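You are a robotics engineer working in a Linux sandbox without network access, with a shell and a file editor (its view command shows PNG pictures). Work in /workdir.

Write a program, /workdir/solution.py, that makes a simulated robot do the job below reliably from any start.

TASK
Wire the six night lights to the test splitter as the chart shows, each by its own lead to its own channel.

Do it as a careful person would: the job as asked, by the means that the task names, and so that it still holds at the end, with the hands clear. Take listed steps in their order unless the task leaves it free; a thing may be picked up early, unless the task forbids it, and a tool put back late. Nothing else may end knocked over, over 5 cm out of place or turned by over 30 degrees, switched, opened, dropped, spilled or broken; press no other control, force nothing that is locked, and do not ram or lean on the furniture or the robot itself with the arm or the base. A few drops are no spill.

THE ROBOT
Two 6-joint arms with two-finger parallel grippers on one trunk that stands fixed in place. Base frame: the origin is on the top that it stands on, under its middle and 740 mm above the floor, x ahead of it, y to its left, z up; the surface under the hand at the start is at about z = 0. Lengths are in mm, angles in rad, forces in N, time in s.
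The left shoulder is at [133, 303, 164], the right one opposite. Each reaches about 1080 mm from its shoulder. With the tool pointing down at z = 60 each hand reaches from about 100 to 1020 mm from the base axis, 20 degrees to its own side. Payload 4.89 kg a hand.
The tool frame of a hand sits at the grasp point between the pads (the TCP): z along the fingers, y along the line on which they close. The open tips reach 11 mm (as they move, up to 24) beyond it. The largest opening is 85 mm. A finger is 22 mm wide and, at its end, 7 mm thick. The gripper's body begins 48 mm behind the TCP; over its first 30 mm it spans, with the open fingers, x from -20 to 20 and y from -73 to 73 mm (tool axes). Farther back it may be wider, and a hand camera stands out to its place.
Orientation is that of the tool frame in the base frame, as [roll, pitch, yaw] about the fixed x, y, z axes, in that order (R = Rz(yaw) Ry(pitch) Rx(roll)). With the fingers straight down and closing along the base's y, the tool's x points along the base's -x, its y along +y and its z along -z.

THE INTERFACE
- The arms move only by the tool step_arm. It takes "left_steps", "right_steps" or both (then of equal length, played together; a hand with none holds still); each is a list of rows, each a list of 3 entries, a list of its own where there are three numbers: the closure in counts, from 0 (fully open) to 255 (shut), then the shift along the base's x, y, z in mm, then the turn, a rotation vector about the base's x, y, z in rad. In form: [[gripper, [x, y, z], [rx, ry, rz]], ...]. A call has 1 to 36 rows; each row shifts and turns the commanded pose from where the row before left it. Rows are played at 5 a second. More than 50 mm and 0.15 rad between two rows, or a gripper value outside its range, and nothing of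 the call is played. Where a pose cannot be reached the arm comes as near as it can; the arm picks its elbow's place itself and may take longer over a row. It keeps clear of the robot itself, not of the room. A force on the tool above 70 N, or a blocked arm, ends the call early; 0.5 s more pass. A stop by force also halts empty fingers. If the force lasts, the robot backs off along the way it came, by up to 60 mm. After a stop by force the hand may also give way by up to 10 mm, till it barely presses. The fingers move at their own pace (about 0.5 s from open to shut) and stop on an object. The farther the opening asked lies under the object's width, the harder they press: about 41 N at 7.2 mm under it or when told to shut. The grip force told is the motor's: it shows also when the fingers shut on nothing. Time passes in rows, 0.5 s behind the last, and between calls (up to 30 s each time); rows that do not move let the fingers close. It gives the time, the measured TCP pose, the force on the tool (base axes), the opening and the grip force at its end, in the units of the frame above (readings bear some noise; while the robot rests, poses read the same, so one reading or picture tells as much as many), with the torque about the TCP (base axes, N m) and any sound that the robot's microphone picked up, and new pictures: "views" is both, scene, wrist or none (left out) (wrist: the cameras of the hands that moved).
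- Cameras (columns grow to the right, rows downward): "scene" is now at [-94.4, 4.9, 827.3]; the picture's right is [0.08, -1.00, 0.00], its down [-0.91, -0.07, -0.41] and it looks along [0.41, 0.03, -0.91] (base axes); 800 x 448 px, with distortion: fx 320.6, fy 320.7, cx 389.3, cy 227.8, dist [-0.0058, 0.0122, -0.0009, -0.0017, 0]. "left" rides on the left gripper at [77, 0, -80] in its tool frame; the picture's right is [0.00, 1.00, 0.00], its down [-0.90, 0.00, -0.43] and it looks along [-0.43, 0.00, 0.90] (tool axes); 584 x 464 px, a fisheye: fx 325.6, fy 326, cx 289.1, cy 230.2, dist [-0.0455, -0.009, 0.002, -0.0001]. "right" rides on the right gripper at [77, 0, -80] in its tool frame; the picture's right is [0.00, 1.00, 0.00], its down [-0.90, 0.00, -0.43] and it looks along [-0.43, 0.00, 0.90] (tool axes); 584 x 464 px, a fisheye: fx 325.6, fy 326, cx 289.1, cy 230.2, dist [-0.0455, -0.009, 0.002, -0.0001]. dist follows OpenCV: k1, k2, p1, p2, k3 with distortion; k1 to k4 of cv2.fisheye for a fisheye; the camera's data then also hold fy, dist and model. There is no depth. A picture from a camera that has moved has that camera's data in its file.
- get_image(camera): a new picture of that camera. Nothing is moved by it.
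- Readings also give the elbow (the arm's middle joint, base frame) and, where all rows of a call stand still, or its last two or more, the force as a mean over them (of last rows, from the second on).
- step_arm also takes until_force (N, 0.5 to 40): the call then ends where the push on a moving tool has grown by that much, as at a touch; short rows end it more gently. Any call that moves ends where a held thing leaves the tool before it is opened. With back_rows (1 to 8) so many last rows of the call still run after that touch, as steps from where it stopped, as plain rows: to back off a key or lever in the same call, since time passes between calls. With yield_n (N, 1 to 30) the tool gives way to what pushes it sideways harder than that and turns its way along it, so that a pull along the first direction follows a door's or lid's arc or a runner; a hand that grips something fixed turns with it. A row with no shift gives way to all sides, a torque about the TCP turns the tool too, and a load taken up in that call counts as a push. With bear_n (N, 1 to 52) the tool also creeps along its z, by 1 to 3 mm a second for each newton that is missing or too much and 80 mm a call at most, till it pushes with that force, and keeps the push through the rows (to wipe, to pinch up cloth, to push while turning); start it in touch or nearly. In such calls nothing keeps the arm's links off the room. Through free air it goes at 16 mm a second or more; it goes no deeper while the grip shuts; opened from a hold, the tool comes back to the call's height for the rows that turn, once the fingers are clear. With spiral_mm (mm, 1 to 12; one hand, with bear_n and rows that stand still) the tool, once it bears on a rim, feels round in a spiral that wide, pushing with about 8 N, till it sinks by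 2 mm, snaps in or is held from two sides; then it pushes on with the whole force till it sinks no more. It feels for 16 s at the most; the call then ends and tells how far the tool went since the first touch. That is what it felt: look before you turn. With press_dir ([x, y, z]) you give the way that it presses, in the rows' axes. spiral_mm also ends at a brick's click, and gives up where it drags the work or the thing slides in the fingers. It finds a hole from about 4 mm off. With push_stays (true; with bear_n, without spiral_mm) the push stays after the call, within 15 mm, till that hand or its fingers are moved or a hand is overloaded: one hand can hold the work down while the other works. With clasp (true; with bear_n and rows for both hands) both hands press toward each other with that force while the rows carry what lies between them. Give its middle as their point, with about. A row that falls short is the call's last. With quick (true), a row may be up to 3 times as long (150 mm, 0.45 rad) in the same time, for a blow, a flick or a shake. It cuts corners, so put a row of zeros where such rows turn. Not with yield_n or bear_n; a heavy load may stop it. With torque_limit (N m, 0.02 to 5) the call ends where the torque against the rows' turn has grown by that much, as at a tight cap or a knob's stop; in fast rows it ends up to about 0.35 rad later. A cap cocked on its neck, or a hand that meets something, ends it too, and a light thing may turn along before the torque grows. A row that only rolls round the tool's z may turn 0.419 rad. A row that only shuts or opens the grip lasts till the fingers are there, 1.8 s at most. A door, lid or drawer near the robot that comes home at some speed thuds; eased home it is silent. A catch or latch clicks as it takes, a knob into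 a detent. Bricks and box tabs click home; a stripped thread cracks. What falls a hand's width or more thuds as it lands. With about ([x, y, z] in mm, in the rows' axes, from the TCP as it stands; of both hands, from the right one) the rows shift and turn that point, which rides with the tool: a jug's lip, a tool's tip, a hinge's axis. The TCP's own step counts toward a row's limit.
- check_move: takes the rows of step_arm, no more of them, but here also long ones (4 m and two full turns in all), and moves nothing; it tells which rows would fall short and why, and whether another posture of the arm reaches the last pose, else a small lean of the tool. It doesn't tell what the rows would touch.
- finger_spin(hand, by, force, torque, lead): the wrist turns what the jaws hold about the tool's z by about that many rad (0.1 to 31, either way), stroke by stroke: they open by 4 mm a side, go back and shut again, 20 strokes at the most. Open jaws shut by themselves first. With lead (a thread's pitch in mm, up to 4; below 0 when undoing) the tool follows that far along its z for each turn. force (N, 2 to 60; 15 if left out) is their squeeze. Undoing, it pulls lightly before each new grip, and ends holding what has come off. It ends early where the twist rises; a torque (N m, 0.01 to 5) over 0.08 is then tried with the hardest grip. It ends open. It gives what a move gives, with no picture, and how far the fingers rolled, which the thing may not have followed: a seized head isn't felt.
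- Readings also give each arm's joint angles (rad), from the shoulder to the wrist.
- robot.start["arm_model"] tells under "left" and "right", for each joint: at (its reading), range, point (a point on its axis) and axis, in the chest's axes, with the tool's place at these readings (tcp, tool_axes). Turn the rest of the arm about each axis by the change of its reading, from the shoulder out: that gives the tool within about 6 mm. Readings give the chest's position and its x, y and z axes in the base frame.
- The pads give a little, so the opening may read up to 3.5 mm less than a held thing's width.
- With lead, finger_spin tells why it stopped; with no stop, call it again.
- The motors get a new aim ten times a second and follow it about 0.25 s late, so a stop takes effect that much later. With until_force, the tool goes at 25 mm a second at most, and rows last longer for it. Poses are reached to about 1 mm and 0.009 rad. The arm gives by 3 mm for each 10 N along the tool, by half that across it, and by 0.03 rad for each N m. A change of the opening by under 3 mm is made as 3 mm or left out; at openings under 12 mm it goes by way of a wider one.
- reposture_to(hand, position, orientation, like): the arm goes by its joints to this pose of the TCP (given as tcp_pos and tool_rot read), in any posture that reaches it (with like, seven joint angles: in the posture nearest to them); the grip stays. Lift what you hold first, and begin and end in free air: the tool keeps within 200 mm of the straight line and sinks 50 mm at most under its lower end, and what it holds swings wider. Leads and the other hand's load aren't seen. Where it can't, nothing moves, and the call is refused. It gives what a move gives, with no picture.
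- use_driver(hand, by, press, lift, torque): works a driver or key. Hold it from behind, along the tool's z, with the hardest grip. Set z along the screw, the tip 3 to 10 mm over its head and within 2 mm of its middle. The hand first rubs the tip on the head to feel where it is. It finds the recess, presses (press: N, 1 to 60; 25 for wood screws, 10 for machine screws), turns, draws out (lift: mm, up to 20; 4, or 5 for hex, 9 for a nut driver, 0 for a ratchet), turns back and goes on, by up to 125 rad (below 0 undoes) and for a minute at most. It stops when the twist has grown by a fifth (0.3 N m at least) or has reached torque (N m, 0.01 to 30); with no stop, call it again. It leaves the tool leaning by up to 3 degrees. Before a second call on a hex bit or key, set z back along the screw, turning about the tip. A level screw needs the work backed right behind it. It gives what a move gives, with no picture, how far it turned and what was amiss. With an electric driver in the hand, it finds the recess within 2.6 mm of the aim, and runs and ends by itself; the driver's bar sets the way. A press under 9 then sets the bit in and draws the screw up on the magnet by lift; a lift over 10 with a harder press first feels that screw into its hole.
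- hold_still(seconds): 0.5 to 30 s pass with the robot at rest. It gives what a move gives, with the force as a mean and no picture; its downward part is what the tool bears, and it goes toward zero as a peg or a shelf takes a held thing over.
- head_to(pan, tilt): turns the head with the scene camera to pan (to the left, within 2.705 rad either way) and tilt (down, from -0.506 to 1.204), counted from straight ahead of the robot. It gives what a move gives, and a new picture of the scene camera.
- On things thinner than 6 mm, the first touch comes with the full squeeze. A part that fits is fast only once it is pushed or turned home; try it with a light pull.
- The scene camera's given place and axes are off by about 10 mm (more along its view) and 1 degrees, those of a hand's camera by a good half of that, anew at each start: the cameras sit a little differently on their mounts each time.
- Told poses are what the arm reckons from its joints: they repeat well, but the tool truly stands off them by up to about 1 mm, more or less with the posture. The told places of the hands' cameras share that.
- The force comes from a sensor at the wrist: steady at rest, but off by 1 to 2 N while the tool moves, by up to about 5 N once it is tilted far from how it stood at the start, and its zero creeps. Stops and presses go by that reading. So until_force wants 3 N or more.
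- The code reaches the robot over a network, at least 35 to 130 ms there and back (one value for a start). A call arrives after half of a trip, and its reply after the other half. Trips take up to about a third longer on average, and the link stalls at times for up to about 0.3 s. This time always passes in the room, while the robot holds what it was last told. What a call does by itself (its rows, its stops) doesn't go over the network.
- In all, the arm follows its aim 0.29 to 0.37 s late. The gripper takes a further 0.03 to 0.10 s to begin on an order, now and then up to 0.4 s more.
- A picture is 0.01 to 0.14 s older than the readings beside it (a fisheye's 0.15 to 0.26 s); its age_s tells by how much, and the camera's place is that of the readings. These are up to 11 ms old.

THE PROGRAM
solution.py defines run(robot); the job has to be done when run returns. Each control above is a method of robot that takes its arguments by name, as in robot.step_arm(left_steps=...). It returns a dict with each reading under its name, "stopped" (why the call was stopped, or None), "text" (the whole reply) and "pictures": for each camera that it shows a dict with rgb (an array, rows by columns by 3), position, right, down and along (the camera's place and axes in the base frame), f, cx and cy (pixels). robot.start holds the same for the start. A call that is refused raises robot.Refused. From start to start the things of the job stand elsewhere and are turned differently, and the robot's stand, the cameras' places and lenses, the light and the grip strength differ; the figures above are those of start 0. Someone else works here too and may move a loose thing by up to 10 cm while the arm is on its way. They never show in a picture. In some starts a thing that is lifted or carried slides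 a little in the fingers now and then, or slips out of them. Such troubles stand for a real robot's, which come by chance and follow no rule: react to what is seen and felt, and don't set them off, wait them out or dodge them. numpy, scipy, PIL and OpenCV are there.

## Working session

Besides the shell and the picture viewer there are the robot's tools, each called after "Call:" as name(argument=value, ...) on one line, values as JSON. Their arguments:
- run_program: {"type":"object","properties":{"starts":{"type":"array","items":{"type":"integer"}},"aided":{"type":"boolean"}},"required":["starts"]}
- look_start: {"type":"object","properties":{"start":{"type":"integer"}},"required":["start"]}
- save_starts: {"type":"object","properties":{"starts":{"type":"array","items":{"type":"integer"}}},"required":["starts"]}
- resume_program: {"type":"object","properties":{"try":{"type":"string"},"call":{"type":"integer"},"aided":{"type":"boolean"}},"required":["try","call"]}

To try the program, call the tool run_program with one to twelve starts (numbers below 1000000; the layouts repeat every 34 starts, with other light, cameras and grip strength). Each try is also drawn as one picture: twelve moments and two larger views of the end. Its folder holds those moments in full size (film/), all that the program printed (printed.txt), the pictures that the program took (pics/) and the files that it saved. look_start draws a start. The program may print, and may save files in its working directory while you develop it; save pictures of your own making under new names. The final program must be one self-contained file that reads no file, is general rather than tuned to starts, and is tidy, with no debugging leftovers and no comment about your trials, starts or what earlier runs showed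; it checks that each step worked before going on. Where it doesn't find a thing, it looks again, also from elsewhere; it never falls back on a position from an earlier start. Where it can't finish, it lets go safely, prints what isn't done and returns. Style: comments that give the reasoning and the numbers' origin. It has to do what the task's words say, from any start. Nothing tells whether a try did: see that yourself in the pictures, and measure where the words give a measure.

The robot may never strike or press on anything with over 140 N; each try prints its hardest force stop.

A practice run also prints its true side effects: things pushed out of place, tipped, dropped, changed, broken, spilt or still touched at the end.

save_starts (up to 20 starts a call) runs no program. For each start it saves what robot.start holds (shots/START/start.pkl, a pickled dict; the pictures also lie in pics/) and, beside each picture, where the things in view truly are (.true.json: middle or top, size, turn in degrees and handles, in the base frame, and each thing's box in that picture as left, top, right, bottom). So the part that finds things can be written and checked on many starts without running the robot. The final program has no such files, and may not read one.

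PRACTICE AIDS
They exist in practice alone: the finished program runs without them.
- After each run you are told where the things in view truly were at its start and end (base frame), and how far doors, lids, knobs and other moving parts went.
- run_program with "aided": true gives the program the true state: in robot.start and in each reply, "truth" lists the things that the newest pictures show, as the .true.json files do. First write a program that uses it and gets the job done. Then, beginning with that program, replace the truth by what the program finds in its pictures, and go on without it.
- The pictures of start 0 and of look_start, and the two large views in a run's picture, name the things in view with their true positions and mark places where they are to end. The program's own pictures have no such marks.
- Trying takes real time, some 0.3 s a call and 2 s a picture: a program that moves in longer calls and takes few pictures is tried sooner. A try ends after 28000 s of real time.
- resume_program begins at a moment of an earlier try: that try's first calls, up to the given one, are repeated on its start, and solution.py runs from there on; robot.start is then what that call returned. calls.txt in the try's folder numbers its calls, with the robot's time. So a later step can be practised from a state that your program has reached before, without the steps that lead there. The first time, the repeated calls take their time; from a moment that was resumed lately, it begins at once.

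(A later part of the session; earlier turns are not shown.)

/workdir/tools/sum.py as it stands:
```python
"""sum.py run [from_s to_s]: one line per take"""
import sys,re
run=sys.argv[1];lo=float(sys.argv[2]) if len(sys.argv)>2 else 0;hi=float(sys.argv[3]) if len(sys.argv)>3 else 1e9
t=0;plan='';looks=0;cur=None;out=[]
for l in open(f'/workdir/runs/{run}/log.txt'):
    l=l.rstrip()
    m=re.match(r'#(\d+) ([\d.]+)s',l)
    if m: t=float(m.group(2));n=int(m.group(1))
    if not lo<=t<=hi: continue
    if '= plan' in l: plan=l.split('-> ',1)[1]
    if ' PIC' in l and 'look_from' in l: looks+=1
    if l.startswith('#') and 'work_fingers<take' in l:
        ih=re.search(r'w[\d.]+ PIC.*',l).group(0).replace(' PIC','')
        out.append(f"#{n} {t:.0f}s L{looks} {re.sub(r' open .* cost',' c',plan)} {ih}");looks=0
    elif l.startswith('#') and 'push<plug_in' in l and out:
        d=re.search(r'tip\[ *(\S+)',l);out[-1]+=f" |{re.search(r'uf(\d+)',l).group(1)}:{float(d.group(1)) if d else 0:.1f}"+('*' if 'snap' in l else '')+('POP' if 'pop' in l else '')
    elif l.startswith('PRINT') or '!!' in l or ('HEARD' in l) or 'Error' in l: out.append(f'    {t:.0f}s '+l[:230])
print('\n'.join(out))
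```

```bash
cd /workdir; cat src/n_holds.py src/o_bench.py
```

```text
HOVER_Z, CARRY_Z, ARRIVAL_Z = 110.0, 90.0, 80.0  # the hand's wide parts then clear the figures
SEATED_LENGTH = BODY_HALF - SLEEVE_END           # what stands out of a socket
# Pads 2.5 mm behind a plug's middle stay 5 mm off the face when it is home.  The other places,
# and the narrower gap, are for getting round a cord.
GRIP_SHIFTS, GRIP_GAPS = (-2.5, -6.0, -9.0, -0.5), (4.0, 2.5)
TILTS = np.radians([0, 12, 24, -12, -24])
# A lead that hangs from the hand: how high the TCP must be for the far plug to clear the table by
# 50 mm, and how far behind the TCP the cord comes down.
HANG_Z, HANG_BACK = 480.0, 42.0


def hand_outline(opening):
    """Points on the underside of the fingers, their links, the gripper's body and the camera."""
    half, points = opening / 2, []
    reach = FINGER_REACH if opening < 40 else 11
    for x, y, z in ((11, half + 7, reach), (11, half + 13, reach - 14), (11, half + 18, reach - 37),
                    (19.5, half + 14, reach - 39), (13.5, half + 32, reach - 45), (20, 73, -48), (45, 45, -80)):
        points += [[across * x, side * y, z] for across in (-1, 0, 1) for side in (-1, -0.5, 0.5, 1)]
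    return np.array(points + [[x, y, -62] for x in (55, 100) for y in (-25, 0, 25)])


def is_clear(rail, seated, target, opening):
    """Whether the hand in this pose keeps 3 mm off the rail and all that stands on and by it."""
    points = target[:3] + tool_axes(*target[3:]).apply(hand_outline(opening))
    u, d = rail.local(points)
    heights = [np.where(d < 5, 17, -9),                                        # the rail's board
               np.where(d < 3, np.where(np.abs(u) < 103, RAIL_TOP, 49), -9),   # splitter, lights' bases
               np.where((d < FIGURE_D + 10) & (np.abs(u) > 100), FIGURE_TOP, -9),
               np.where(d < CHART_D + 10, 1.7 * (CHART_D + 20 - d), -9),
               np.where(u < -RAIL_HALF - 10, 70, -9)]                          # someone else's work
    heights += [np.where((np.abs(u - SOCKET_U[socket]) < 12) & (d < SEATED_LENGTH + 5), SOCKET_Z + 6, -9)
                for socket in seated]
    return bool(np.all(points[:, 2] > np.max(heights, axis=0) + 3))


def grip_pose(point, yaw, tilt):
    """The hand about a plug's axis or a cord's at this point.

    The pads' lowest corner is 4 mm under the axis: 2 mm over the table for a plug, on it for a cord.
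    """
    rise = max(point[2] - 4.2, -1) - point[2] + FINGER_REACH * np.cos(tilt) + 9 * abs(np.sin(tilt))
    return pose(point + rise * (UP - np.tan(tilt) * heading(yaw)), yaw, tilt)


def socket_pose(rail, socket, tilt, gap=0.0):
    """The hand on a plug whose body is gap before the socket's face."""
    return grip_pose(rail.point(SOCKET_U[socket], gap + BODY_HALF - GRIP_SHIFTS[0], SOCKET_Z), rail.yaw, tilt)


def serves(arm, rail, socket, tilt=0.0):
    """Whether the arm can push a plug into this socket, let go and rise.  It can't lean over the rail."""
    return tilt >= 0 and arm.may_reach(at_height(socket_pose(rail, socket, tilt, -6), HOVER_Z))


class Spot:
    """A place to close the fingers on a lead that runs along yaw there.

    It is on a plug's body or (plug None) on the cord; kind names the nearer end.  Each finger
    comes down with this gap beside it.
    """

    def __init__(self, kind, plug, point, yaw, gap, cost):
        self.kind, self.plug, self.point, self.yaw, self.cost = kind, plug, point, yaw, cost
        self.width = PLUG_WIDTH[kind] if plug else 2 * CORD_RADIUS
        self.opening = self.width + 2 * gap


class Hold:
    """A way for one arm to take a lead at a spot, and to go on from there.

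    socket is where the plug can go without a change of grip, if anywhere.  The hand goes by the
    poses of lift and then, if it lays the lead along a track, by those of the track, to end.  At
    origin it can always put the lead back.
    """

    def __init__(self, arm, colour, spot, tilt):
        self.arm, self.colour, self.spot, self.tilt, self.socket = arm, colour, spot, tilt, None
        self.lift, self.track, self.end, self.tip = [], None, None, None
        self.cost = spot.cost + 5 * abs(tilt) + 2 * arm.parked
        self.pose = self.origin = grip_pose(spot.point, spot.yaw, tilt)
        # A leaning hand looks from along its fingers, so that the plug stays in the picture's middle.
        way_up = UP - np.tan(tilt) * heading(spot.yaw)
        self.hover = pose(self.pose[:3] + (HOVER_Z - self.pose[2]) * way_up, spot.yaw, tilt)

    def is_like(self, other):
        return (self.arm is other.arm and self.tilt == other.tilt and norm(self.spot.point - other.spot.point) < 20
                and abs(wrap(self.spot.yaw - other.spot.yaw)) < 0.6)

    def is_under_hand(self):
        here = self.arm.pose()
        return norm(here[:3] - self.hover[:3]) < 25 and abs(wrap(here[3] - self.hover[3])) < 0.4

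    def kind_in_hand(self):
        """A plug reads true to 0.5 mm, so a flat one on its edge, 11 mm, doesn't pass for a round one."""
        return next((kind for kind, width in PLUG_WIDTH.items() if abs(self.arm.width - width) < 0.7), None)

    def check(self):
        width = self.arm.width
        if not (self.kind_in_hand() == self.spot.kind if self.spot.plug else EMPTY < width < SLEEVE_WIDTH + 0.6):
            raise Setback(f"the fingers are {width} mm apart, not square on the {self.colour} lead")

    def note_tip(self):
        """Where the held plug's tip is in the tool frame.  Closing has put it midway between the pads."""
        plug, arm = self.spot.plug, self.arm
        self.tip = arm.axes.inv().apply(plug.centre + TIP_END * heading(plug.yaw) - arm.point) * [1, 0, 1]

    def tip_at(self, point, yaw, lean=0.0):
        """The pose that puts the tip there.  Leaning back by over 35 degrees, the camera would sweep the cords."""
        tilt = min(self.tilt + lean, np.radians(35))
        return pose(point - tool_axes(yaw, tilt).apply(self.tip), yaw, tilt)


class Track:
    """A curve on the table along which a hanging lead is laid, far plug first.

    From the held end it veers within 70 mm, and bends where the cord is bent from lying folded.
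    end is the hand's last pose.
    """
    RUN = np.arange(10.0, CORD_LENGTH + 30, 10.0)

    def __init__(self, end, veer, bend):
        self.end, self.cost = end, 0.0
        self.yaws = end[3] + np.pi + veer * ramp(self.RUN, 0, 70) + bend * ramp(self.RUN, 120, 280)
        steps = np.column_stack([np.cos(self.yaws), np.sin(self.yaws), 0 * self.yaws])
        self.points = end[:3] * [1, 1, 0] - 21 * heading(end[3]) + 10 * np.cumsum(steps, axis=0)

    def poses(self, arm):
        """The hand sinks as fast as it goes on, so the cord hangs straight down onto the curve."""
        points = (self.points + HANG_BACK * heading(self.end[3]) + np.outer(self.RUN + self.end[2] - 22, UP))[:3:-4]
        points = np.vstack([[*points[0, :2], HANG_Z], points])
        # Near its own base the hand leans away from it.
        leans = -0.35 * ramp(-norm(points[:, :2] - arm.base[:2]), -300, -240)
        return [pose(point, self.end[3], lean) for point, lean in zip(points, leans)]


KINDS = ("flat", "round")
PLUG_SCORE = 0.55          # plugs score 0.7 to 0.9, crossing cords up to 0.45
GRAZE = 12                 # square mm of lead under the fingertips that do no harm
TAUT_SPAN = 250.0          # between sockets farther apart, a loop in the cord pulls it tight


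class Bench:
    """What is known of the work, and the choices that follow from it.  All costs share one rough scale."""

    def __init__(self, arms, rail, chart):
        self.arms, self.rail, self.chart, self.mat = arms, rail, chart, None
        self.colours = {socket: colour for colour, sockets in chart.items() for socket in sockets}
        self.feet = np.array([TRUNK] + [arm.base for arm in arms])
        # Sockets with a plug in; those where it was heard to snap; those where nothing has cast doubt on that.
        self.seated, self.snapped, self.fast = set(), set(), set()
        self.plugs = {colour: [] for colour in chart}     # the loose ones
        self.misses = {colour: [] for colour in chart}    # where a hold brought no plug in, or None
        self.landings = {colour: [] for colour in chart}  # where a far plug was meant to land
        self.felt = {colour: [] for colour in chart}      # place and kind of plugs that looked like the other kind
        self.hooked = set()                               # leads that rode along on another, or held the hand back

    def socket(self, colour, kind):
        return self.chart[colour][KINDS.index(kind)]

    def far_socket(self, socket):
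        """The socket for the other end of the same lead."""
        return sum(self.chart[self.colours[socket]]) - socket

    def note_plug(self, socket, snapped):
        for known in (self.seated, self.snapped, self.fast) if snapped else (self.seated,):
            known.add(socket)

    def note_empty(self, socket):
        for known in (self.seated, self.snapped, self.fast):
            known.discard(socket)

    def loose(self, colour):
        return [kind for kind in KINDS if self.socket(colour, kind) not in self.seated]

    def unfinished(self):
        return [colour for colour in self.chart if self.loose(colour)]

    def begun(self):
        return [colour for colour in self.chart if len(self.loose(colour)) == 1]

    def find_plugs(self, colour):
        """The loose plugs of one lead that the mat shows, the flat one first.

        The robot's feet have black and white parts, and a seated plug shows up to 30 mm off its place.
        """
        kinds = self.loose(colour)
        seated = self.rail.point(SOCKET_U[list(self.seated.intersection(self.chart[colour]))], BODY_HALF, PLUG_Z)
        found = [plug for plug in self.mat.plugs(colour) if plug.score > PLUG_SCORE
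                 and all(norm(self.feet - plug.centre) > 110) and all(norm(seated - plug.centre) > 40)]
        for plug, (place, kind) in itertools.product(found, self.felt[colour]):
            if norm(plug.centre - place) < 20:
                plug.kind, plug.flatness = kind, 1 if kind == "flat" else -1
        found = sorted(found[:len(kinds)], key=lambda plug: -plug.flatness)
        if len(found) == len(kinds):              # a flat plug in shade or on its edge would pass for round
            for plug, kind in zip(found, kinds):
                plug.kind = kind
        return found

    def update_plugs(self, colour):
        """What is out of view is taken to lie still.  Nobody else moves a lead by over 100 mm."""
        before, found = self.plugs[colour], self.find_plugs(colour)
        if before and found and all(norm(old.centre - new.centre) > 100 for old in before for new in found):
            self.hooked.add(colour)
        self.plugs[colour] = found or before

    def forget(self, colour):
        self.plugs[colour], self.felt[colour] = [], []
        self.mat.shares[colour][:] = 0

    def loop(self, colour):
        """About where a lead lies once both ends are in: half an ellipse of the cord's length."""
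        ends = SOCKET_U[list(self.chart[colour])]
        half = max(np.ptp(ends) / 2, 45)          # the stiff cord bends no tighter
        depth = np.sqrt(2 * (CORD_LENGTH / np.pi) ** 2 - half ** 2)
        angles = np.linspace(0, np.pi, 40)
        return self.rail.point(ends.mean() + half * np.cos(angles), SEATED_LENGTH + depth * np.sin(angles), 0)

    def covers(self, line, colours, blur=55):
        """How far a cord along this line gets in the way of the plugs by which these leads are taken next."""
        return sum(np.exp(-(norm(line - plug.centre).min() / blur) ** 2)
                   for colour in colours for plug in self.plugs[colour][:1])

    def next_lead(self):
        """Finish a lead that has one end in, unless its loop would bury a plug: that one comes first.

        Two half-wired leads on one side of the splitter would get hooked into each other.  A lead
        that is hooked into a half-wired one has to come out before that closes round it.
        """
        todo, begun = self.unfinished(), self.begun()
        sides = {colour: SOCKET_U[self.socket(colour, "round")] > 0 for colour in todo}

        def cost(colour):
            others = [other for other in todo if other != colour]
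            stuck = 20 * (len(self.misses[colour]) // 3)
            if colour in begun:
                return stuck + 2 * self.covers(self.loop(colour), others)
            mates = [other for other in others if sides[other] == sides[colour]]
            outlet = self.rail.point(SOCKET_U[self.socket(colour, "flat")], np.arange(30, 120, 10), 0)
            threat = sum((1 if other in begun else 0.2) * self.covers(self.loop(other), [colour]) for other in others)
            hemmed_in = all(self.covered(spot) > GRAZE for spot in self.plug_spots(colour))
            return (stuck + 1.5 - min(threat, 1.2) + 2 * self.covers(outlet, others) + 2 * hemmed_in
                    + self.covers(self.loop(colour), mates) + 10 * len(set(mates) & set(begun)))

        best = min(todo, key=cost)
        if best in begun:
            close_by = self.mat.distance([best]) < 4
            for colour in todo:
                if colour in self.hooked and colour not in begun and np.any(self.mat.shares[colour][close_by] > 0.5):
                    best = colour
        self.hooked.discard(best)
        return best

    def plug_spots(self, colour):
        return [Spot(plug.kind, plug, plug.centre + shift * heading(plug.yaw), plug.yaw, gap, 0.4 * rank + 0.45 * tight)
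                for plug in self.plugs[colour]
                for rank, shift in enumerate(GRIP_SHIFTS) for tight, gap in enumerate(GRIP_GAPS)]

    def cord_spots(self, colour):
        """Best is the cord a little behind a plug, facing it.  The grip may kink it, which tips a flat plug over."""
        spots = []
        for point, yaw in self.mat.strands(colour):
            near = min(self.plugs[colour], key=lambda plug: norm(plug.centre - point),
                       default=Plug("round", point + 200 * UP, 0))
            ahead = near.centre - point
            cost = 20 + abs(norm(ahead) - 55) / 20 + 6 * (near.kind == "flat")
            spots += [Spot(near.kind, None, point, facing, 5.0, cost + 4 * (ahead @ heading(facing) < 0))
                      for facing in (yaw, yaw + np.pi)]
        return spots

    def covered(self, spot):
        return self.mat.in_the_way(spot.point, spot.yaw, spot.width, spot.opening)

    def holds(self, colour):
        """Every way to take this lead that has room for the hand.

        The flat plug goes in first, as the far plug may roll over while it is laid, which does no harm
        to a round one.  The last resort is the cord or, if one end is in, to pull that out and lay the lead again.
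        """
        holds = [self.seated_hold(arm, socket, tilt)
                 for socket, arm, tilt in itertools.product(self.seated & set(self.chart[colour]), self.arms, TILTS)
                 if serves(arm, self.rail, socket, tilt)]
        # A fingertip may graze a cord, and tread on one (90 square mm) only when much else has failed.
        allowed = GRAZE + 15 * len(self.misses[colour] + self.landings[colour][1:])
        for spot in self.plug_spots(colour) + ([] if colour in self.begun() else self.cord_spots(colour)):
            covered = self.covered(spot)
            round_first = spot.kind == "round" and colour not in self.begun()
            for arm, tilt in itertools.product(self.arms, TILTS) if covered <= allowed else ():
                hold = Hold(arm, colour, spot, tilt)
                if spot.plug and serves(arm, self.rail, self.socket(colour, spot.kind), tilt):
                    hold.socket = self.socket(colour, spot.kind)
                if (arm.may_reach(hold.pose) and arm.may_reach(hold.hover)
                        and is_clear(self.rail, self.seated, hold.pose, spot.opening)
                        and is_clear(self.rail, self.seated, hold.hover, FULL_OPENING)):
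                    hold.cost += 0.1 * covered + (10 + 3 * round_first if hold.socket is None else 12 * round_first)
                    holds.append(hold)
        for hold in holds:
            repeats = sum(miss is not None and norm(miss - hold.spot.point) < 25 for miss in self.misses[colour])
            hold.cost += 2.5 * repeats ** 2
        return holds

    def seated_hold(self, arm, socket, tilt=0.0, by_sleeve=False):
        """The hold on a plug that stands in its socket, with an opening that the next plug leaves room for."""
        kind, yaw = KINDS[socket >= len(PORT_U)], self.rail.yaw
        at = functools.partial(self.rail.point, SOCKET_U[socket])
        if by_sleeve:                             # the pads begin 4 mm behind the body, and open wider than it
            spot = Spot(kind, None, at(2 * BODY_HALF + 4 + FINGER_HALF, SOCKET_Z), yaw, 9.0, 0)
        else:
            spot = Spot(kind, Plug(kind, at(BODY_HALF, SOCKET_Z), yaw), at(BODY_HALF - GRIP_SHIFTS[0], SOCKET_Z),
                        yaw, min(GRIP_GAPS), 14)
        hold = Hold(arm, self.colours[socket], spot, tilt)
        hold.socket, hold.origin = socket, grip_pose(at(100, PLUG_Z), yaw, tilt)
        return hold

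    def pull_limit(self, colour):
        """A free lead drags with under 2 N.  One that stays hooked is pulled harder each time."""
        return min(6 + 3 * len(self.misses[colour]), 18)

    def place_cost(self, room, colour, points, yaw, socket):
        """How bad it is if a plug comes to lie at one of these points; also the arms that can then put it in."""
        u, d = self.rail.local(points)
        takers = [arm for arm in self.arms if serves(arm, self.rail, socket)
                  and any(arm.may_reach(grip_pose(points.mean(0), yaw, tilt), 25) for tilt in TILTS[:3:2])]
        bases = min(norm(points - arm.base).min() for arm in self.arms)
        if not takers or np.abs(u).max() > RAIL_HALF - 15 or d.min() < 95 or d.max() > MAT_D[-1] - 30 or bases < 150:
            return np.inf, takers
        loops = sum(np.exp(-(norm(self.loop(other) - points.mean(0)).min() / 40) ** 2)
                    for other in self.unfinished() if other != colour)
        # Close to a base, whether a plug can be taken hangs on which way it happens to point.
        cramped = 1 - max(ramp(norm(points - arm.base).min(), 200, 290) for arm in takers) * ramp(bases, 120, 230)
        # The fingers need 25 mm about the plug's axis, and the landing is good to 12 mm sideways.
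        crowded = 1 - ramp(sample(room, cells(self.rail, points)).min(), 10, 45)
        return 10 * crowded + 5 * cramped + 1.5 * loops, takers

    def tracks(self, arm, colour, end, socket):
        """The tracks by which this arm can come to its end pose, the best first; the far plug is for socket."""
        room, apart, tracks = self.mat.room(colour), self.mat.distance(set(self.begun()) - {colour}), []
        others = [other for other in self.unfinished() if other != colour]
        across = SOCKET_U[socket] - self.rail.local(end[:3])[0]
        for veer, bend in itertools.product(np.radians(np.arange(-60, 61, 15)), np.radians(np.arange(-120, 121, 20))):
            track = Track(end, veer, bend)
            landing, yaw = track.points[-5::2], track.yaws[-1]    # it lands up to 40 mm short
            cost, takers = self.place_cost(room, colour, landing, yaw, socket)
            if (abs(veer + bend) > 2.4 or cost == np.inf or not all(map(arm.may_reach, track.poses(arm)))
                    or min(norm(track.points - other.base).min() for other in self.arms) < 115):
                continue
            # The wrist will turn the far plug to the rail one way or the other.  The wrong way round
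            # for the side of its socket leaves a loop in the cord.
            looped = np.mean([(taker.unwind(pose(landing[1], yaw + error))[3] < yaw + error - np.pi) == (across > 0)
                              for taker in takers for error in (-0.5, 0.5)])
            places = cells(self.rail, track.points)
            track.cost = (cost + looped * (12 if abs(across) > TAUT_SPAN else 2)
                          + 2 * np.mean(sample(room, places[-13:-5]) < 25)        # a kinked cord lands shorter still
                          + 8 * (1 - ramp(sample(apart, places[14:]).min(), 5, 40))   # half-wired leads mustn't cross
                          + sum(6 * np.exp(-(norm(landing[-1] - tried) / 80) ** 2) for tried in self.landings[colour])
                          + 1.5 * self.covers(track.points, others, 25) + 0.6 * abs(veer) + 0.2 * abs(bend)
                          + norm(landing[1] - self.rail.point(SOCKET_U[socket], 0, 0)) / 110)
            tracks.append(track)
        return sorted(tracks, key=lambda track: track.cost)

    def free_places(self, hold):
        """Poses in which the hand may set its end of the lead down, the best first."""
        room, ahead, places = self.mat.room(hold.colour), heading(self.rail.yaw), []
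        socket = self.socket(hold.colour, hold.spot.kind)
        far = self.far_socket(socket)
        for u, d in itertools.product(range(-300, 301, 25), range(120, 260, 25)):
            point = self.rail.point(u, d, PLUG_Z if hold.spot.plug else CORD_RADIUS)
            target = grip_pose(point, self.rail.yaw, hold.tilt)
            points = point + np.outer([-10, 10] if hold.spot.plug else [0, 25, 50], ahead)
            cost = self.place_cost(room, hold.colour, points, self.rail.yaw, socket)[0] + d / 100
            taut = far in self.seated and np.hypot(u - SOCKET_U[far], d - SEATED_LENGTH) > TAUT_SPAN
            in_reach = all(hold.arm.may_reach(at_height(target, z), 5) for z in (target[2], CARRY_Z))
            if cost < np.inf and in_reach and not taut:
                places.append((cost + abs(u - SOCKET_U[socket]) / 300, target))
        return [target for _, target in sorted(places, key=lambda place: place[0])]
```

Call:
run_program(starts=[14,38,43,64,59,35,51,57,11,12,13,7], aided=true)

```text
start 14: the program ran to its end; ended at 768 s after 282 calls; force stops 0; side effects: none; picture: runs/019_start14/film.png
truly, at the start (base frame, mm): black lead middle [349.0, 72.0, 2.0]; black flat plug middle [284.0, 165.0, 6.0], turned -149.0 degrees; black round plug middle [318.0, 186.0, 6.0], turned -149.0 degrees; red lead middle [238.0, 189.0, 2.0]; red flat plug middle [174.0, 287.0, 6.0], turned -157.0 degrees; red round plug middle [211.0, 303.0, 6.0], turned -157.0 degrees; blue lead middle [292.0, -251.0, 2.0]; blue flat plug middle [281.0, -137.0, 6.0], turned 179.0 degrees; blue round plug middle [321.0, -138.0, 6.0], turned 179.0 degrees; yellow lead middle [190.0, -145.0, 2.0]; yellow flat plug middle [124.0, -48.0, 6.0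], turned -155.0 degrees; yellow round plug middle [158.0, -33.0, 6.0], turned -158.0 degrees; white lead middle [192.0, -31.0, 2.0]; white flat plug middle [130.0, 69.0, 6.0], turned -158.0 degrees; white round plug middle [168.0, 83.0, 6.0], turned -158.0 degrees; green lead middle [322.0, 183.0, 7.0]
truly, at the end (base frame, mm): black lead middle [312.0, 277.0, 20.0]; black flat plug middle [381.0, 127.0, 33.0], turned -93.0 degrees; black round plug middle [381.0, 418.0, 33.0], turned 91.0 degrees; red lead middle [304.0, 219.0, 14.0]; red flat plug middle [381.0, 96.0, 33.0], turned 89.0 degrees; red round plug middle [381.0, 325.0, 33.0], turned 90.0 degrees; blue lead middle [309.0, 245.0, 16.0]; blue flat plug middle [381.0, 158.0, 33.0], turned 89.0 degrees; blue round plug middle [381.0, 232.0, 33.0], turned 90.0 degrees; yellow lead middle [270.0, -19.0, 12.0]; yellow flat plug middle [381.0, 34.0, 33.0], turned 90.0 degrees; yellow round plug middle [381.0, -72.0, 33.0], turned 90.0 degrees; white lead middle [275.0, -83.0, 16.0]; white flat plug middle [381.0, 3.0, 33.0], turned 90.0 degrees; white round plug middle [381.0, -165.0, 33.0], turned 90.0 degrees; green lead middle [320.0, -95.0, 15.0]
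768s All six lights are wired.

start 38: the program ran to its end; ended at 1032 s after 403 calls; force stops 0; side effects: none; picture: runs/019_start38/film.png
truly, at the start (base frame, mm): black lead middle [336.0, 398.0, 2.0]; black flat plug middle [280.0, 500.0, 6.0], turned -161.0 degrees; black round plug middle [318.0, 513.0, 6.0], turned -161.0 degrees; red lead middle [61.0, 611.0, 2.0]; red flat plug middle [54.0, 727.0, 6.0], turned 173.0 degrees; red round plug middle [94.0, 723.0, 6.0], turned 173.0 degrees; blue lead middle [348.0, 190.0, 2.0]; blue flat plug middle [331.0, 306.0, 6.0], turned 178.0 degrees; blue round plug middle [371.0, 305.0, 6.0], turned 178.0 degrees; yellow lead middle [240.0, 205.0, 2.0]; yellow flat plug middle [163.0, 293.0, 6.0], turned -149.0 degrees; yellow round plug middle [197.0, 314.0, 6.0], turned -149.0 degrees; white lead middle [212.0, 382.0, 2.0]; white flat plug middle [189.0, 499.0, 6.0], turned 167.0 degrees; white round plug middle [228.0, 490.0, 6.0], turned 167.0 degrees; green lead middle [358.0, 631.0, 2.0]
truly, at the end (base frame, mm): black lead middle [305.0, 674.0, 14.0]; black flat plug middle [380.0, 528.0, 32.0], turned -93.0 degrees; black round plug middle [381.0, 818.0, 33.0], turned 91.0 degrees; red lead middle [286.0, 617.0, 24.0]; red flat plug middle [381.0, 496.0, 33.0], turned 89.0 degrees; red round plug middle [381.0, 725.0, 33.0], turned -89.0 degrees; blue lead middle [271.0, 606.0, 24.0]; blue flat plug middle [381.0, 558.0, 33.0], turned 89.0 degrees; blue round plug middle [381.0, 632.0, 33.0], turned -90.0 degrees; yellow lead middle [270.0, 370.0, 14.0]; yellow flat plug middle [381.0, 434.0, 33.0], turned 89.0 degrees; yellow round plug middle [381.0, 328.0,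 33.0], turned 91.0 degrees; white lead middle [285.0, 301.0, 31.0]; white flat plug middle [381.0, 403.0, 34.0], turned -90.0 degrees; white round plug middle [381.0, 235.0, 33.0], turned 90.0 degrees; green lead middle [316.0, 303.0, 15.0]
637s Trying again: the fingers are 1.2 mm apart, not square on the white lead.
1032s All six lights are wired.

start 43: the program ran to its end; ended at 940 s after 337 calls; force stops 0; side effects: none; picture: runs/019_start43/film.png
truly, at the start (base frame, mm): black lead middle [322.0, 263.0, 4.0]; black flat plug middle [358.0, 373.0, 6.0], turned 152.0 degrees; black round plug middle [393.0, 355.0, 6.0], turned 152.0 degrees; red lead middle [242.0, 536.0, 2.0]; red flat plug middle [189.0, 640.0, 6.0], turned -163.0 degrees; red round plug middle [227.0, 652.0, 6.0], turned -163.0 degrees; blue lead middle [345.0, -1.0, 2.0]; blue flat plug middle [342.0, 113.0, 6.0], turned 176.0 degrees; blue round plug middle [382.0, 111.0, 6.0], turned 176.0 degrees; yellow lead middle [259.0, -14.0, 3.0]; yellow flat plug middle [257.0, 94.0, 6.0], turned 172.0 degrees; yellow round plug middle [297.0, 89.0, 6.0], turned 172.0 degrees; white lead middle [292.0, 255.0, 4.0]; white flat plug middle [221.0, 346.0, 6.0], turned -155.0 degrees; white round plug middle [256.0, 366.0, 6.0], turned -154.0 degrees; green lead middle [329.0, 479.0, 2.0]
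truly, at the end (base frame, mm): black lead middle [369.0, 528.0, 19.0]; black flat plug middle [431.0, 377.0, 33.0], turned 88.0 degrees; black round plug middle [431.0, 668.0, 33.0], turned -90.0 degrees; red lead middle [333.0, 460.0, 18.0]; red flat plug middle [431.0, 346.0, 33.0], turned -91.0 degrees; red round plug middle [431.0, 575.0, 33.0], turned -90.0 degrees; blue lead middle [320.0, 451.0, 29.0]; blue flat plug middle [431.0, 407.0, 33.0], turned 90.0 degrees; blue round plug middle [431.0, 482.0, 33.0], turned -90.0 degrees; yellow lead middle [324.0, 233.0, 16.0]; yellow flat plug middle [431.0, 283.0, 33.0], turned 91.0 degrees; yellow round plug middle [431.0, 178.0, 33.0], turned 90.0 degrees; white lead middle [328.0, 168.0, 13.0]; white flat plug middle [431.0, 252.0, 33.0], turned 91.0 degrees; white round plug middle [431.0, 85.0, 33.0], turned 90.0 degrees; green lead middle [370.0, 155.0, 14.0]
940s All six lights are wired.

start 64: the program ran to its end; ended at 1146 s after 509 calls; force stops 1, the hardest at 70 N; side effects: none; picture: runs/019_start64/film.png
truly, at the start (base frame, mm): black lead middle [342.0, 25.0, 2.0]; black flat plug middle [325.0, 123.0, 6.0], turned -177.0 degrees; black round plug middle [365.0, 126.0, 6.0], turned -177.0 degrees; red lead middle [275.0, 261.0, 4.0]; red flat plug middle [237.0, 370.0, 6.0], turned -170.0 degrees; red round plug middle [271.0, 379.0, 6.0], turned -176.0 degrees; blue lead middle [365.0, -166.0, 2.0]; blue flat plug middle [342.0, -52.0, 6.0], turned -178.0 degrees; blue round plug middle [382.0, -51.0, 6.0], turned -178.0 degrees; yellow lead middle [257.0, -183.0, 2.0]; yellow flat plug middle [223.0, -71.0, 6.0], turned -173.0 degrees; yellow round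 plug middle [263.0, -66.0, 6.0], turned -173.0 degrees; white lead middle [256.0, 2.0, 4.0]; white flat plug middle [208.0, 87.0, 6.0], turned 174.0 degrees; white round plug middle [248.0, 83.0, 6.0], turned 174.0 degrees; green lead middle [289.0, 269.0, 4.0]
truly, at the end (base frame, mm): black lead middle [365.0, 332.0, 14.0]; black flat plug middle [431.0, 177.0, 33.0], turned 88.0 degrees; red lead middle [338.0, 254.0, 26.0]; red flat plug middle [431.0, 146.0, 33.0], turned -90.0 degrees; red round plug middle [431.0, 375.0, 33.0], turned 90.0 degrees; blue lead middle [319.0, 248.0, 21.0]; blue flat plug middle [430.0, 208.0, 33.0], turned 90.0 degrees; blue round plug middle [431.0, 282.0, 33.0], turned -90.0 degrees; yellow lead middle [320.0, 30.0, 13.0]; yellow flat plug middle [431.0, 84.0, 33.0], turned 90.0 degrees; yellow round plug middle [431.0, -22.0, 33.0], turned 90.0 degrees; white lead middle [349.0, -55.0, 16.0]; white flat plug middle [431.0, 52.0, 33.0], turned 91.0 degrees; white round plug middle [431.0, -115.0, 33.0], turned 89.0 degrees; green lead middle [388.0, -48.0, 24.0]; green flat plug middle [430.0, 114.0, 33.0], turned -87.0 degrees
227s Trying again: the fingers are 1.2 mm apart, not square on the red lead.
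613s Trying again: the fingers are 11.3 mm apart, not square on the red lead.
628s Trying again: a finger came down on something.
843s Trying again: a finger came down on something.
856s Trying again: a finger came down on something.
901s Trying again: the fingers are 10.8 mm apart, not square on the red lead.
934s Trying again: the fingers are 10.8 mm apart, not square on the red lead.
965s Trying again: the fingers are 11.3 mm apart, not square on the red lead.
996s Trying again: the fingers are 10.8 mm apart, not square on the red lead.
1028s Trying again: the fingers are 10.8 mm apart, not square on the red lead.
1146s All six lights are wired.

start 59: the program ran to its end; ended at 936 s after 379 calls; force stops 0; side effects: none; picture: runs/019_start59/film.png
truly, at the start (base frame, mm): black lead middle [401.0, 394.0, 3.0]; black flat plug middle [380.0, 509.0, 6.0], turned -179.0 degrees; black round plug middle [420.0, 509.0, 6.0], turned -179.0 degrees; red lead middle [202.0, 562.0, 2.0]; red flat plug middle [136.0, 659.0, 6.0], turned -156.0 degrees; red round plug middle [173.0, 676.0, 6.0], turned -156.0 degrees; blue lead middle [365.0, 89.0, 2.0]; blue flat plug middle [367.0, 187.0, 6.0], turned -165.0 degrees; blue round plug middle [405.0, 198.0, 6.0], turned -165.0 degrees; yellow lead middle [156.0, 256.0, 2.0]; yellow flat plug middle [149.0, 373.0, 6.0], turned 174.0 degrees; yellow round plug middle [189.0, 369.0, 6.0], turned 174.0 degrees; white lead middle [251.0, 271.0, 2.0]; white flat plug middle [223.0, 384.0, 6.0], turned -176.0 degrees; white round plug middle [263.0, 387.0, 6.0], turned -176.0 degrees; green lead middle [361.0, 551.0, 2.0]
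truly, at the end (base frame, mm): black lead middle [357.0, 624.0, 19.0]; black flat plug middle [430.0, 478.0, 33.0], turned 86.0 degrees; black round plug middle [431.0, 768.0, 33.0], turned -89.0 degrees; red lead middle [364.0, 539.0, 25.0]; red flat plug middle [431.0, 446.0, 33.0], turned 90.0 degrees; red round plug middle [431.0, 675.0, 33.0], turned -89.0 degrees; blue lead middle [349.0, 506.0, 25.0]; blue flat plug middle [430.0, 507.0, 33.0], turned 90.0 degrees; blue round plug middle [431.0, 582.0, 33.0], turned -90.0 degrees; yellow lead middle [322.0, 328.0, 23.0]; yellow flat plug middle [430.0, 383.0, 33.0], turned -89.0 degrees; yellow round plug middle [431.0, 278.0, 33.0], turned 90.0 degrees; white lead middle [325.0, 268.0, 13.0]; white flat plug middle [430.0, 352.0, 33.0], turned 93.0 degrees; white round plug middle [431.0, 185.0, 33.0], turned 90.0 degrees; green lead middle [369.0, 255.0, 16.0]
936s All six lights are wired.

start 35: the program ran to its end; ended at 788 s after 325 calls; force stops 0; side effects: none; picture: runs/019_start35/film.png
truly, at the start (base frame, mm): black lead middle [309.0, 411.0, 2.0]; black flat plug middle [317.0, 528.0, 6.0], turned 166.0 degrees; black round plug middle [356.0, 518.0, 6.0], turned 166.0 degrees; red lead middle [160.0, 619.0, 2.0]; red flat plug middle [173.0, 736.0, 6.0], turned 164.0 degrees; red round plug middle [211.0, 725.0, 6.0], turned 164.0 degrees; blue lead middle [410.0, 143.0, 2.0]; blue flat plug middle [368.0, 251.0, 6.0], turned -166.0 degrees; blue round plug middle [407.0, 261.0, 6.0], turned -166.0 degrees; yellow lead middle [172.0, 178.0, 2.0]; yellow flat plug middle [203.0, 291.0, 6.0], turned 155.0 degrees; yellow round plug middle [240.0, 274.0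, 6.0], turned 155.0 degrees; white lead middle [236.0, 357.0, 3.0]; white flat plug middle [191.0, 455.0, 6.0], turned -164.0 degrees; white round plug middle [229.0, 466.0, 6.0], turned -164.0 degrees; green lead middle [342.0, 615.0, 2.0]
truly, at the end (base frame, mm): black lead middle [362.0, 622.0, 19.0]; black flat plug middle [431.0, 477.0, 33.0], turned 88.0 degrees; black round plug middle [431.0, 768.0, 33.0], turned -90.0 degrees; red lead middle [336.0, 564.0, 16.0]; red flat plug middle [431.0, 445.0, 33.0], turned 90.0 degrees; red round plug middle [431.0, 675.0, 33.0], turned -89.0 degrees; blue lead middle [320.0, 556.0, 24.0]; blue flat plug middle [431.0, 507.0, 33.0], turned 90.0 degrees; blue round plug middle [431.0, 582.0, 33.0], turned -90.0 degrees; yellow lead middle [320.0, 327.0, 13.0]; yellow flat plug middle [431.0, 384.0, 33.0], turned 89.0 degrees; yellow round plug middle [431.0, 278.0, 33.0], turned 90.0 degrees; white lead middle [328.0, 272.0, 15.0]; white flat plug middle [431.0, 353.0, 33.0], turned 90.0 degrees; white round plug middle [431.0, 185.0, 33.0], turned 90.0 degrees; green lead middle [368.0, 254.0, 14.0]
788s All six lights are wired.

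start 51: the program ran to its end; ended at 762 s after 289 calls; force stops 0; side effects: none; picture: runs/019_start51/film.png
truly, at the start (base frame, mm): black lead middle [301.0, 382.0, 2.0]; black flat plug middle [344.0, 490.0, 6.0], turned 149.0 degrees; black round plug middle [378.0, 470.0, 6.0], turned 149.0 degrees; red lead middle [172.0, 597.0, 2.0]; red flat plug middle [138.0, 709.0, 6.0], turned -173.0 degrees; red round plug middle [178.0, 714.0, 6.0], turned -173.0 degrees; blue lead middle [336.0, 124.0, 2.0]; blue flat plug middle [329.0, 240.0, 6.0], turned 174.0 degrees; blue round plug middle [368.0, 236.0, 6.0], turned 174.0 degrees; yellow lead middle [220.0, 167.0, 2.0]; yellow flat plug middle [228.0, 283.0, 6.0], turned 166.0 degrees; yellow round plug middle [267.0, 274.0, 6.0], turned 166.0 degrees; white lead middle [194.0, 350.0, 2.0]; white flat plug middle [234.0, 459.0, 6.0], turned 150.0 degrees; white round plug middle [269.0, 439.0, 6.0], turned 150.0 degrees; green lead middle [411.0, 656.0, 2.0]
truly, at the end (base frame, mm): black lead middle [356.0, 623.0, 15.0]; black flat plug middle [431.0, 477.0, 33.0], turned 88.0 degrees; red lead middle [335.0, 564.0, 23.0]; red flat plug middle [431.0, 446.0, 33.0], turned 89.0 degrees; red round plug middle [431.0, 675.0, 33.0], turned -90.0 degrees; blue lead middle [320.0, 550.0, 22.0]; blue flat plug middle [430.0, 508.0, 33.0], turned 90.0 degrees; blue round plug middle [431.0, 582.0, 33.0], turned -90.0 degrees; yellow lead middle [320.0, 334.0, 13.0]; yellow flat plug middle [431.0, 384.0, 33.0], turned 89.0 degrees; yellow round plug middle [431.0, 278.0, 33.0], turned 90.0 degrees; white lead middle [325.0, 268.0, 15.0]; white flat plug middle [431.0, 353.0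, 33.0], turned 90.0 degrees; white round plug middle [431.0, 185.0, 33.0], turned 90.0 degrees; green lead middle [392.0, 244.0, 20.0]; green flat plug middle [431.0, 414.0, 33.0], turned 93.0 degrees
762s All six lights are wired.

start 57: the program ran to its end; ended at 1326 s after 586 calls; force stops 0; side effects: none; picture: runs/019_start57/film.png
truly, at the start (base frame, mm): black lead middle [408.0, 419.0, 2.0]; black flat plug middle [370.0, 528.0, 6.0], turned -168.0 degrees; black round plug middle [409.0, 536.0, 6.0], turned -168.0 degrees; red lead middle [120.0, 615.0, 2.0]; red flat plug middle [152.0, 728.0, 6.0], turned 154.0 degrees; red round plug middle [188.0, 711.0, 6.0], turned 154.0 degrees; blue lead middle [359.0, 100.0, 2.0]; blue flat plug middle [356.0, 212.0, 6.0], turned -178.0 degrees; blue round plug middle [396.0, 214.0, 6.0], turned -178.0 degrees; yellow lead middle [220.0, 186.0, 2.0]; yellow flat plug middle [170.0, 292.0, 6.0], turned -164.0 degrees; yellow round plug middle [209.0, 302.0, 6.0], turned -164.0 degrees; white lead middle [279.0, 278.0, 2.0]; white flat plug middle [235.0, 385.0, 6.0], turned -168.0 degrees; white round plug middle [274.0, 394.0, 6.0], turned -168.0 degrees; green lead middle [357.0, 576.0, 2.0]
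truly, at the end (base frame, mm): black lead middle [375.0, 614.0, 21.0]; black flat plug middle [431.0, 477.0, 33.0], turned -90.0 degrees; black round plug middle [431.0, 768.0, 33.0], turned 92.0 degrees; red lead middle [362.0, 558.0, 13.0]; red flat plug middle [430.0, 444.0, 32.0], turned 94.0 degrees; red round plug middle [431.0, 675.0, 33.0], turned 90.0 degrees; blue lead middle [381.0, 586.0, 13.0]; blue flat plug middle [430.0, 509.0, 33.0], turned 86.0 degrees; blue round plug middle [431.0, 582.0, 33.0], turned 91.0 degrees; yellow lead middle [320.0, 333.0, 14.0]; yellow flat plug middle [431.0, 384.0, 33.0], turned 90.0 degrees; yellow round plug middle [431.0, 278.0, 33.0], turned 90.0 degrees; white lead middle [356.0, 252.0, 15.0]; white flat plug middle [431.0, 352.0, 33.0], turned 92.0 degrees; white round plug middle [431.0, 185.0, 33.0], turned 90.0 degrees; green lead middle [374.0, 255.0, 17.0]
340s Trying again: the black flat plug didn't go in.
761s Trying again: the fingers are 10.8 mm apart, not square on the black lead.
1014s Trying again: the fingers are 10.8 mm apart, not square on the black lead.
1050s Trying again: the fingers are 10.8 mm apart, not square on the black lead.
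1080s Trying again: the fingers are 10.8 mm apart, not square on the black lead.
1112s Trying again: the fingers are 11.2 mm apart, not square on the black lead.
1222s Trying again: the fingers are 11.2 mm apart, not square on the black lead.
1326s All six lights are wired.

start 11: the program ran to its end; ended at 992 s after 384 calls; force stops 1, the hardest at 70 N; side effects: none; picture: runs/019_start11/film.png
truly, at the start (base frame, mm): black lead middle [307.0, 187.0, 2.0]; black flat plug middle [322.0, 303.0, 6.0], turned 163.0 degrees; black round plug middle [360.0, 291.0, 6.0], turned 163.0 degrees; red lead middle [236.0, 438.0, 2.0]; red flat plug middle [254.0, 553.0, 6.0], turned 161.0 degrees; red round plug middle [292.0, 541.0, 6.0], turned 161.0 degrees; blue lead middle [345.0, -58.0, 2.0]; blue flat plug middle [342.0, 53.0, 6.0], turned 176.0 degrees; blue round plug middle [382.0, 50.0, 6.0], turned 176.0 degrees; yellow lead middle [229.0, -7.0, 2.0]; yellow flat plug middle [255.0, 107.0, 6.0], turned 157.0 degrees; yellow round plug middle [292.0, 92.0, 6.0], turned 157.0 degrees; white lead middle [395.0, 282.0, 5.0]; white flat plug middle [332.0, 374.0, 6.0], turned -149.0 degrees; white round plug middle [366.0, 395.0, 6.0], turned -149.0 degrees; green lead middle [351.0, 434.0, 2.0]
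truly, at the end (base frame, mm): black lead middle [359.0, 470.0, 22.0]; black flat plug middle [431.0, 326.0, 32.0], turned 92.0 degrees; red lead middle [359.0, 418.0, 24.0]; red flat plug middle [431.0, 296.0, 33.0], turned 89.0 degrees; red round plug middle [431.0, 525.0, 33.0], turned 91.0 degrees; blue lead middle [323.0, 385.0, 16.0]; blue flat plug middle [431.0, 357.0, 33.0], turned -90.0 degrees; blue round plug middle [431.0, 432.0, 33.0], turned -90.0 degrees; yellow lead middle [320.0, 178.0, 11.0]; yellow flat plug middle [431.0, 233.0, 33.0], turned 92.0 degrees; yellow round plug middle [431.0, 128.0, 33.0], turned 90.0 degrees; white lead middle [326.0, 123.0, 18.0]; white flat plug middle [431.0, 202.0, 33.0], turned 91.0 degrees; white round plug middle [430.0, 35.0, 33.0], turned 89.0 degrees; green lead middle [371.0, 102.0, 24.0]; green flat plug middle [431.0, 264.0, 33.0], turned 92.0 degrees
496s Trying again: the left arm was stopped: stopped in row 3 (left hand): the force on the tool changed by as much as was asked; the commanded pose now lies on the row's line, as far along as the tool got.
819s Trying again: the fingers are 10.6 mm apart, not square on the blue lead.
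992s All six lights are wired.

start 12: the program ran to its end; ended at 765 s after 295 calls; force stops 0; side effects: none; picture: runs/019_start12/film.png
truly, at the start (base frame, mm): black lead middle [319.0, 261.0, 5.0]; black flat plug middle [358.0, 371.0, 7.0], turned 149.0 degrees; black round plug middle [395.0, 350.0, 6.0], turned 158.0 degrees; red lead middle [268.0, 513.0, 2.0]; red flat plug middle [192.0, 601.0, 6.0], turned -149.0 degrees; red round plug middle [226.0, 622.0, 6.0], turned -149.0 degrees; blue lead middle [369.0, 19.0, 2.0]; blue flat plug middle [365.0, 136.0, 6.0], turned 172.0 degrees; blue round plug middle [404.0, 131.0, 6.0], turned 172.0 degrees; yellow lead middle [204.0, 161.0, 2.0]; yellow flat plug middle [176.0, 274.0, 6.0], turned -176.0 degrees; yellow round plug middle [216.0, 277.0, 6.0], turned -176.0 degrees; white lead middle [333.0, 284.0, 3.0]; white flat plug middle [255.0, 370.0, 6.0], turned -151.0 degrees; white round plug middle [289.0, 393.0, 6.0], turned -147.0 degrees; green lead middle [360.0, 469.0, 2.0]
truly, at the end (base frame, mm): black lead middle [356.0, 522.0, 20.0]; black flat plug middle [431.0, 377.0, 33.0], turned 88.0 degrees; black round plug middle [431.0, 668.0, 33.0], turned -90.0 degrees; red lead middle [332.0, 466.0, 35.0]; red flat plug middle [431.0, 346.0, 33.0], turned -91.0 degrees; red round plug middle [431.0, 575.0, 33.0], turned -90.0 degrees; blue lead middle [332.0, 464.0, 20.0]; blue flat plug middle [431.0, 407.0, 33.0], turned 90.0 degrees; blue round plug middle [431.0, 482.0, 33.0], turned -90.0 degrees; yellow lead middle [320.0, 235.0, 14.0]; yellow flat plug middle [431.0, 284.0, 33.0], turned 90.0 degrees; yellow round plug middle [431.0, 178.0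, 33.0], turned 90.0 degrees; white lead middle [328.0, 163.0, 15.0]; white flat plug middle [431.0, 252.0, 33.0], turned -89.0 degrees; white round plug middle [431.0, 85.0, 33.0], turned 90.0 degrees; green lead middle [367.0, 153.0, 15.0]
765s All six lights are wired.

start 13: the program ran to its end; ended at 1027 s after 377 calls; force stops 0; side effects: none; picture: runs/019_start13/film.png
truly, at the start (base frame, mm): black lead middle [313.0, 336.0, 2.0]; black flat plug middle [308.0, 453.0, 6.0], turned 173.0 degrees; black round plug middle [347.0, 448.0, 6.0], turned 173.0 degrees; red lead middle [48.0, 600.0, 2.0]; red flat plug middle [96.0, 707.0, 6.0], turned 146.0 degrees; red round plug middle [129.0, 685.0, 6.0], turned 146.0 degrees; blue lead middle [359.0, 133.0, 2.0]; blue flat plug middle [333.0, 245.0, 6.0], turned -174.0 degrees; blue round plug middle [370.0, 251.0, 6.0], turned -177.0 degrees; yellow lead middle [216.0, 110.0, 2.0]; yellow flat plug middle [229.0, 226.0, 6.0], turned 164.0 degrees; yellow round plug middle [268.0, 215.0, 6.0], turned 164.0 degrees; white lead middle [177.0, 231.0, 2.0]; white flat plug middle [177.0, 347.0, 6.0], turned 170.0 degrees; white round plug middle [217.0, 341.0, 6.0], turned 170.0 degrees; green lead middle [281.0, 512.0, 2.0]
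truly, at the end (base frame, mm): black lead middle [340.0, 564.0, 20.0]; black flat plug middle [380.0, 428.0, 32.0], turned -94.0 degrees; black round plug middle [381.0, 718.0, 33.0], turned 91.0 degrees; red lead middle [283.0, 517.0, 34.0]; red flat plug middle [381.0, 396.0, 32.0], turned 89.0 degrees; red round plug middle [381.0, 625.0, 33.0], turned -90.0 degrees; blue lead middle [285.0, 517.0, 24.0]; blue flat plug middle [381.0, 457.0, 33.0], turned 90.0 degrees; blue round plug middle [381.0, 532.0, 33.0], turned -90.0 degrees; yellow lead middle [270.0, 281.0, 14.0]; yellow flat plug middle [380.0, 334.0, 33.0], turned 87.0 degrees; yellow round plug middle [381.0, 228.0, 33.0], turned 90.0 degrees; white lead middle [280.0, 206.0, 27.0]; white flat plug middle [381.0, 303.0, 33.0], turned -90.0 degrees; white round plug middle [381.0, 135.0, 33.0], turned 90.0 degrees; green lead middle [321.0, 206.0, 15.0]
1027s All six lights are wired.

start 7: the program ran to its end; ended at 776 s after 292 calls; force stops 0; side effects: none; picture: runs/019_start7/film.png
truly, at the start (base frame, mm): black lead middle [406.0, 330.0, 2.0]; black flat plug middle [347.0, 423.0, 6.0], turned -144.0 degrees; black round plug middle [379.0, 446.0, 6.0], turned -144.0 degrees; red lead middle [254.0, 536.0, 2.0]; red flat plug middle [235.0, 652.0, 6.0], turned 179.0 degrees; red round plug middle [275.0, 652.0, 6.0], turned 179.0 degrees; blue lead middle [366.0, 72.0, 2.0]; blue flat plug middle [329.0, 183.0, 6.0], turned -171.0 degrees; blue round plug middle [368.0, 189.0, 6.0], turned -171.0 degrees; yellow lead middle [214.0, 68.0, 2.0]; yellow flat plug middle [187.0, 182.0, 6.0], turned -177.0 degrees; yellow round plug middle [227.0, 185.0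, 6.0], turned -177.0 degrees; white lead middle [227.0, 270.0, 2.0]; white flat plug middle [189.0, 383.0, 6.0], turned 172.0 degrees; white round plug middle [229.0, 378.0, 6.0], turned 172.0 degrees; green lead middle [320.0, 516.0, 4.0]
truly, at the end (base frame, mm): black lead middle [358.0, 523.0, 13.0]; black flat plug middle [431.0, 377.0, 32.0], turned -91.0 degrees; red lead middle [336.0, 464.0, 17.0]; red flat plug middle [431.0, 345.0, 33.0], turned 90.0 degrees; red round plug middle [431.0, 575.0, 33.0], turned -90.0 degrees; blue lead middle [328.0, 433.0, 13.0]; blue flat plug middle [431.0, 407.0, 33.0], turned 90.0 degrees; blue round plug middle [431.0, 482.0, 33.0], turned 90.0 degrees; yellow lead middle [320.0, 227.0, 13.0]; yellow flat plug middle [431.0, 284.0, 33.0], turned 88.0 degrees; yellow round plug middle [431.0, 178.0, 33.0], turned 90.0 degrees; white lead middle [327.0, 155.0, 15.0]; white flat plug middle [431.0, 253.0, 33.0], turned 90.0 degrees; white round plug middle [431.0, 85.0, 33.0], turned 90.0 degrees; green lead middle [381.0, 157.0, 17.0]; green flat plug middle [431.0, 314.0, 33.0], turned 92.0 degrees
776s All six lights are wired.
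```

```bash
cd /workdir; grep -n '!!' runs/019_start*/log.txt | cut -c1-400; echo; python3 tools/sum.py 019_start64 | cut -c1-260
```

```text
runs/019_start11/log.txt:411:#369 959.1s feel<press<press_flat l [265.6 599.   24.3] F[ 1.3 -0.8  1.5] w11.8 uf40 STOP !!stopped in row 12 (left hand): the force on the tool passed its limit at 70 N (the readings are from after the stop); the commanded pose is now the measured one
runs/019_start64/log.txt:133:#107 305.8s feel<press<press_flat l [327.7 255.1  23.5] F[-0.3 -0.2  1.3] w11.5 uf40 STOP !!stopped in row 9 (left hand): the held thing left the tool; the commanded pose is now the measured one
runs/019_start64/log.txt:517:#467 1047.9s feel<press<press_flat l [220.9  36.3  23.7] F[-0.6 -0.1  3. ] w11.5 uf40 STOP !!stopped in row 11 (left hand): the force on the tool passed its limit at 70 N (the readings are from after the stop); the commanded pose is now the measured one
Traceback (most recent call last):
  File "/workdir/tools/sum.py", line 16, in <module>
    d=re.search(r'tip\[ *(\S+)',l);out[-1]+=f" |{re.search(r'uf(\d+)',l).group(1)}:{float(d.group(1)) if d else 0:.1f}"+('*' if 'snap' in l else '')+('POP' if 'pop' in l else '')
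                                                 ^^^^^^^^^^^^^^^^^^^^^^^^^^^^^
AttributeError: 'NoneType' object has no attribute 'group'
```

```bash
cd /workdir; python3 tools/sum.py 019_start57 | cut -c1-260; cat tools/sum.py
```

```text
"""sum.py run [from_s to_s]: one line per take"""
import sys,re
run=sys.argv[1];lo=float(sys.argv[2]) if len(sys.argv)>2 else 0;hi=float(sys.argv[3]) if len(sys.argv)>3 else 1e9
t=0;plan='';looks=0;cur=None;out=[]
for l in open(f'/workdir/runs/{run}/log.txt'):
    l=l.rstrip()
    m=re.match(r'#(\d+) ([\d.]+)s',l)
    if m: t=float(m.group(2));n=int(m.group(1))
    if not lo<=t<=hi: continue
    if '= plan' in l: plan=l.split('-> ',1)[1]
    if ' PIC' in l and 'look_from' in l: looks+=1
    if l.startswith('#') and 'work_fingers<take' in l:
        ih=re.search(r'w[\d.]+ PIC.*',l).group(0).replace(' PIC','')
        out.append(f"#{n} {t:.0f}s L{looks} {re.sub(r' open .* cost',' c',plan)} {ih}");looks=0
    elif l.startswith('#') and 'push<plug_in' in l and out:
        d=re.search(r'tip\[ *(\S+)',l);out[-1]+=f" |{re.search(r'uf(\d+)',l).group(1)}:{float(d.group(1)) if d else 0:.1f}"+('*' if 'snap' in l else '')+('POP' if 'pop' in l else '')
    elif l.startswith('PRINT') or '!!' in l or ('HEARD' in l) or 'Error' in l: out.append(f'    {t:.0f}s '+l[:230])
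print('\n'.join(out))Traceback (most recent call last):
  File "/workdir/tools/sum.py", line 16, in <module>
    d=re.search(r'tip\[ *(\S+)',l);out[-1]+=f" |{re.search(r'uf(\d+)',l).group(1)}:{float(d.group(1)) if d else 0:.1f}"+('*' if 'snap' in l else '')+('POP' if 'pop' in l else '')
                                                 ^^^^^^^^^^^^^^^^^^^^^^^^^^^^^
AttributeError: 'NoneType' object has no attribute 'group'
```

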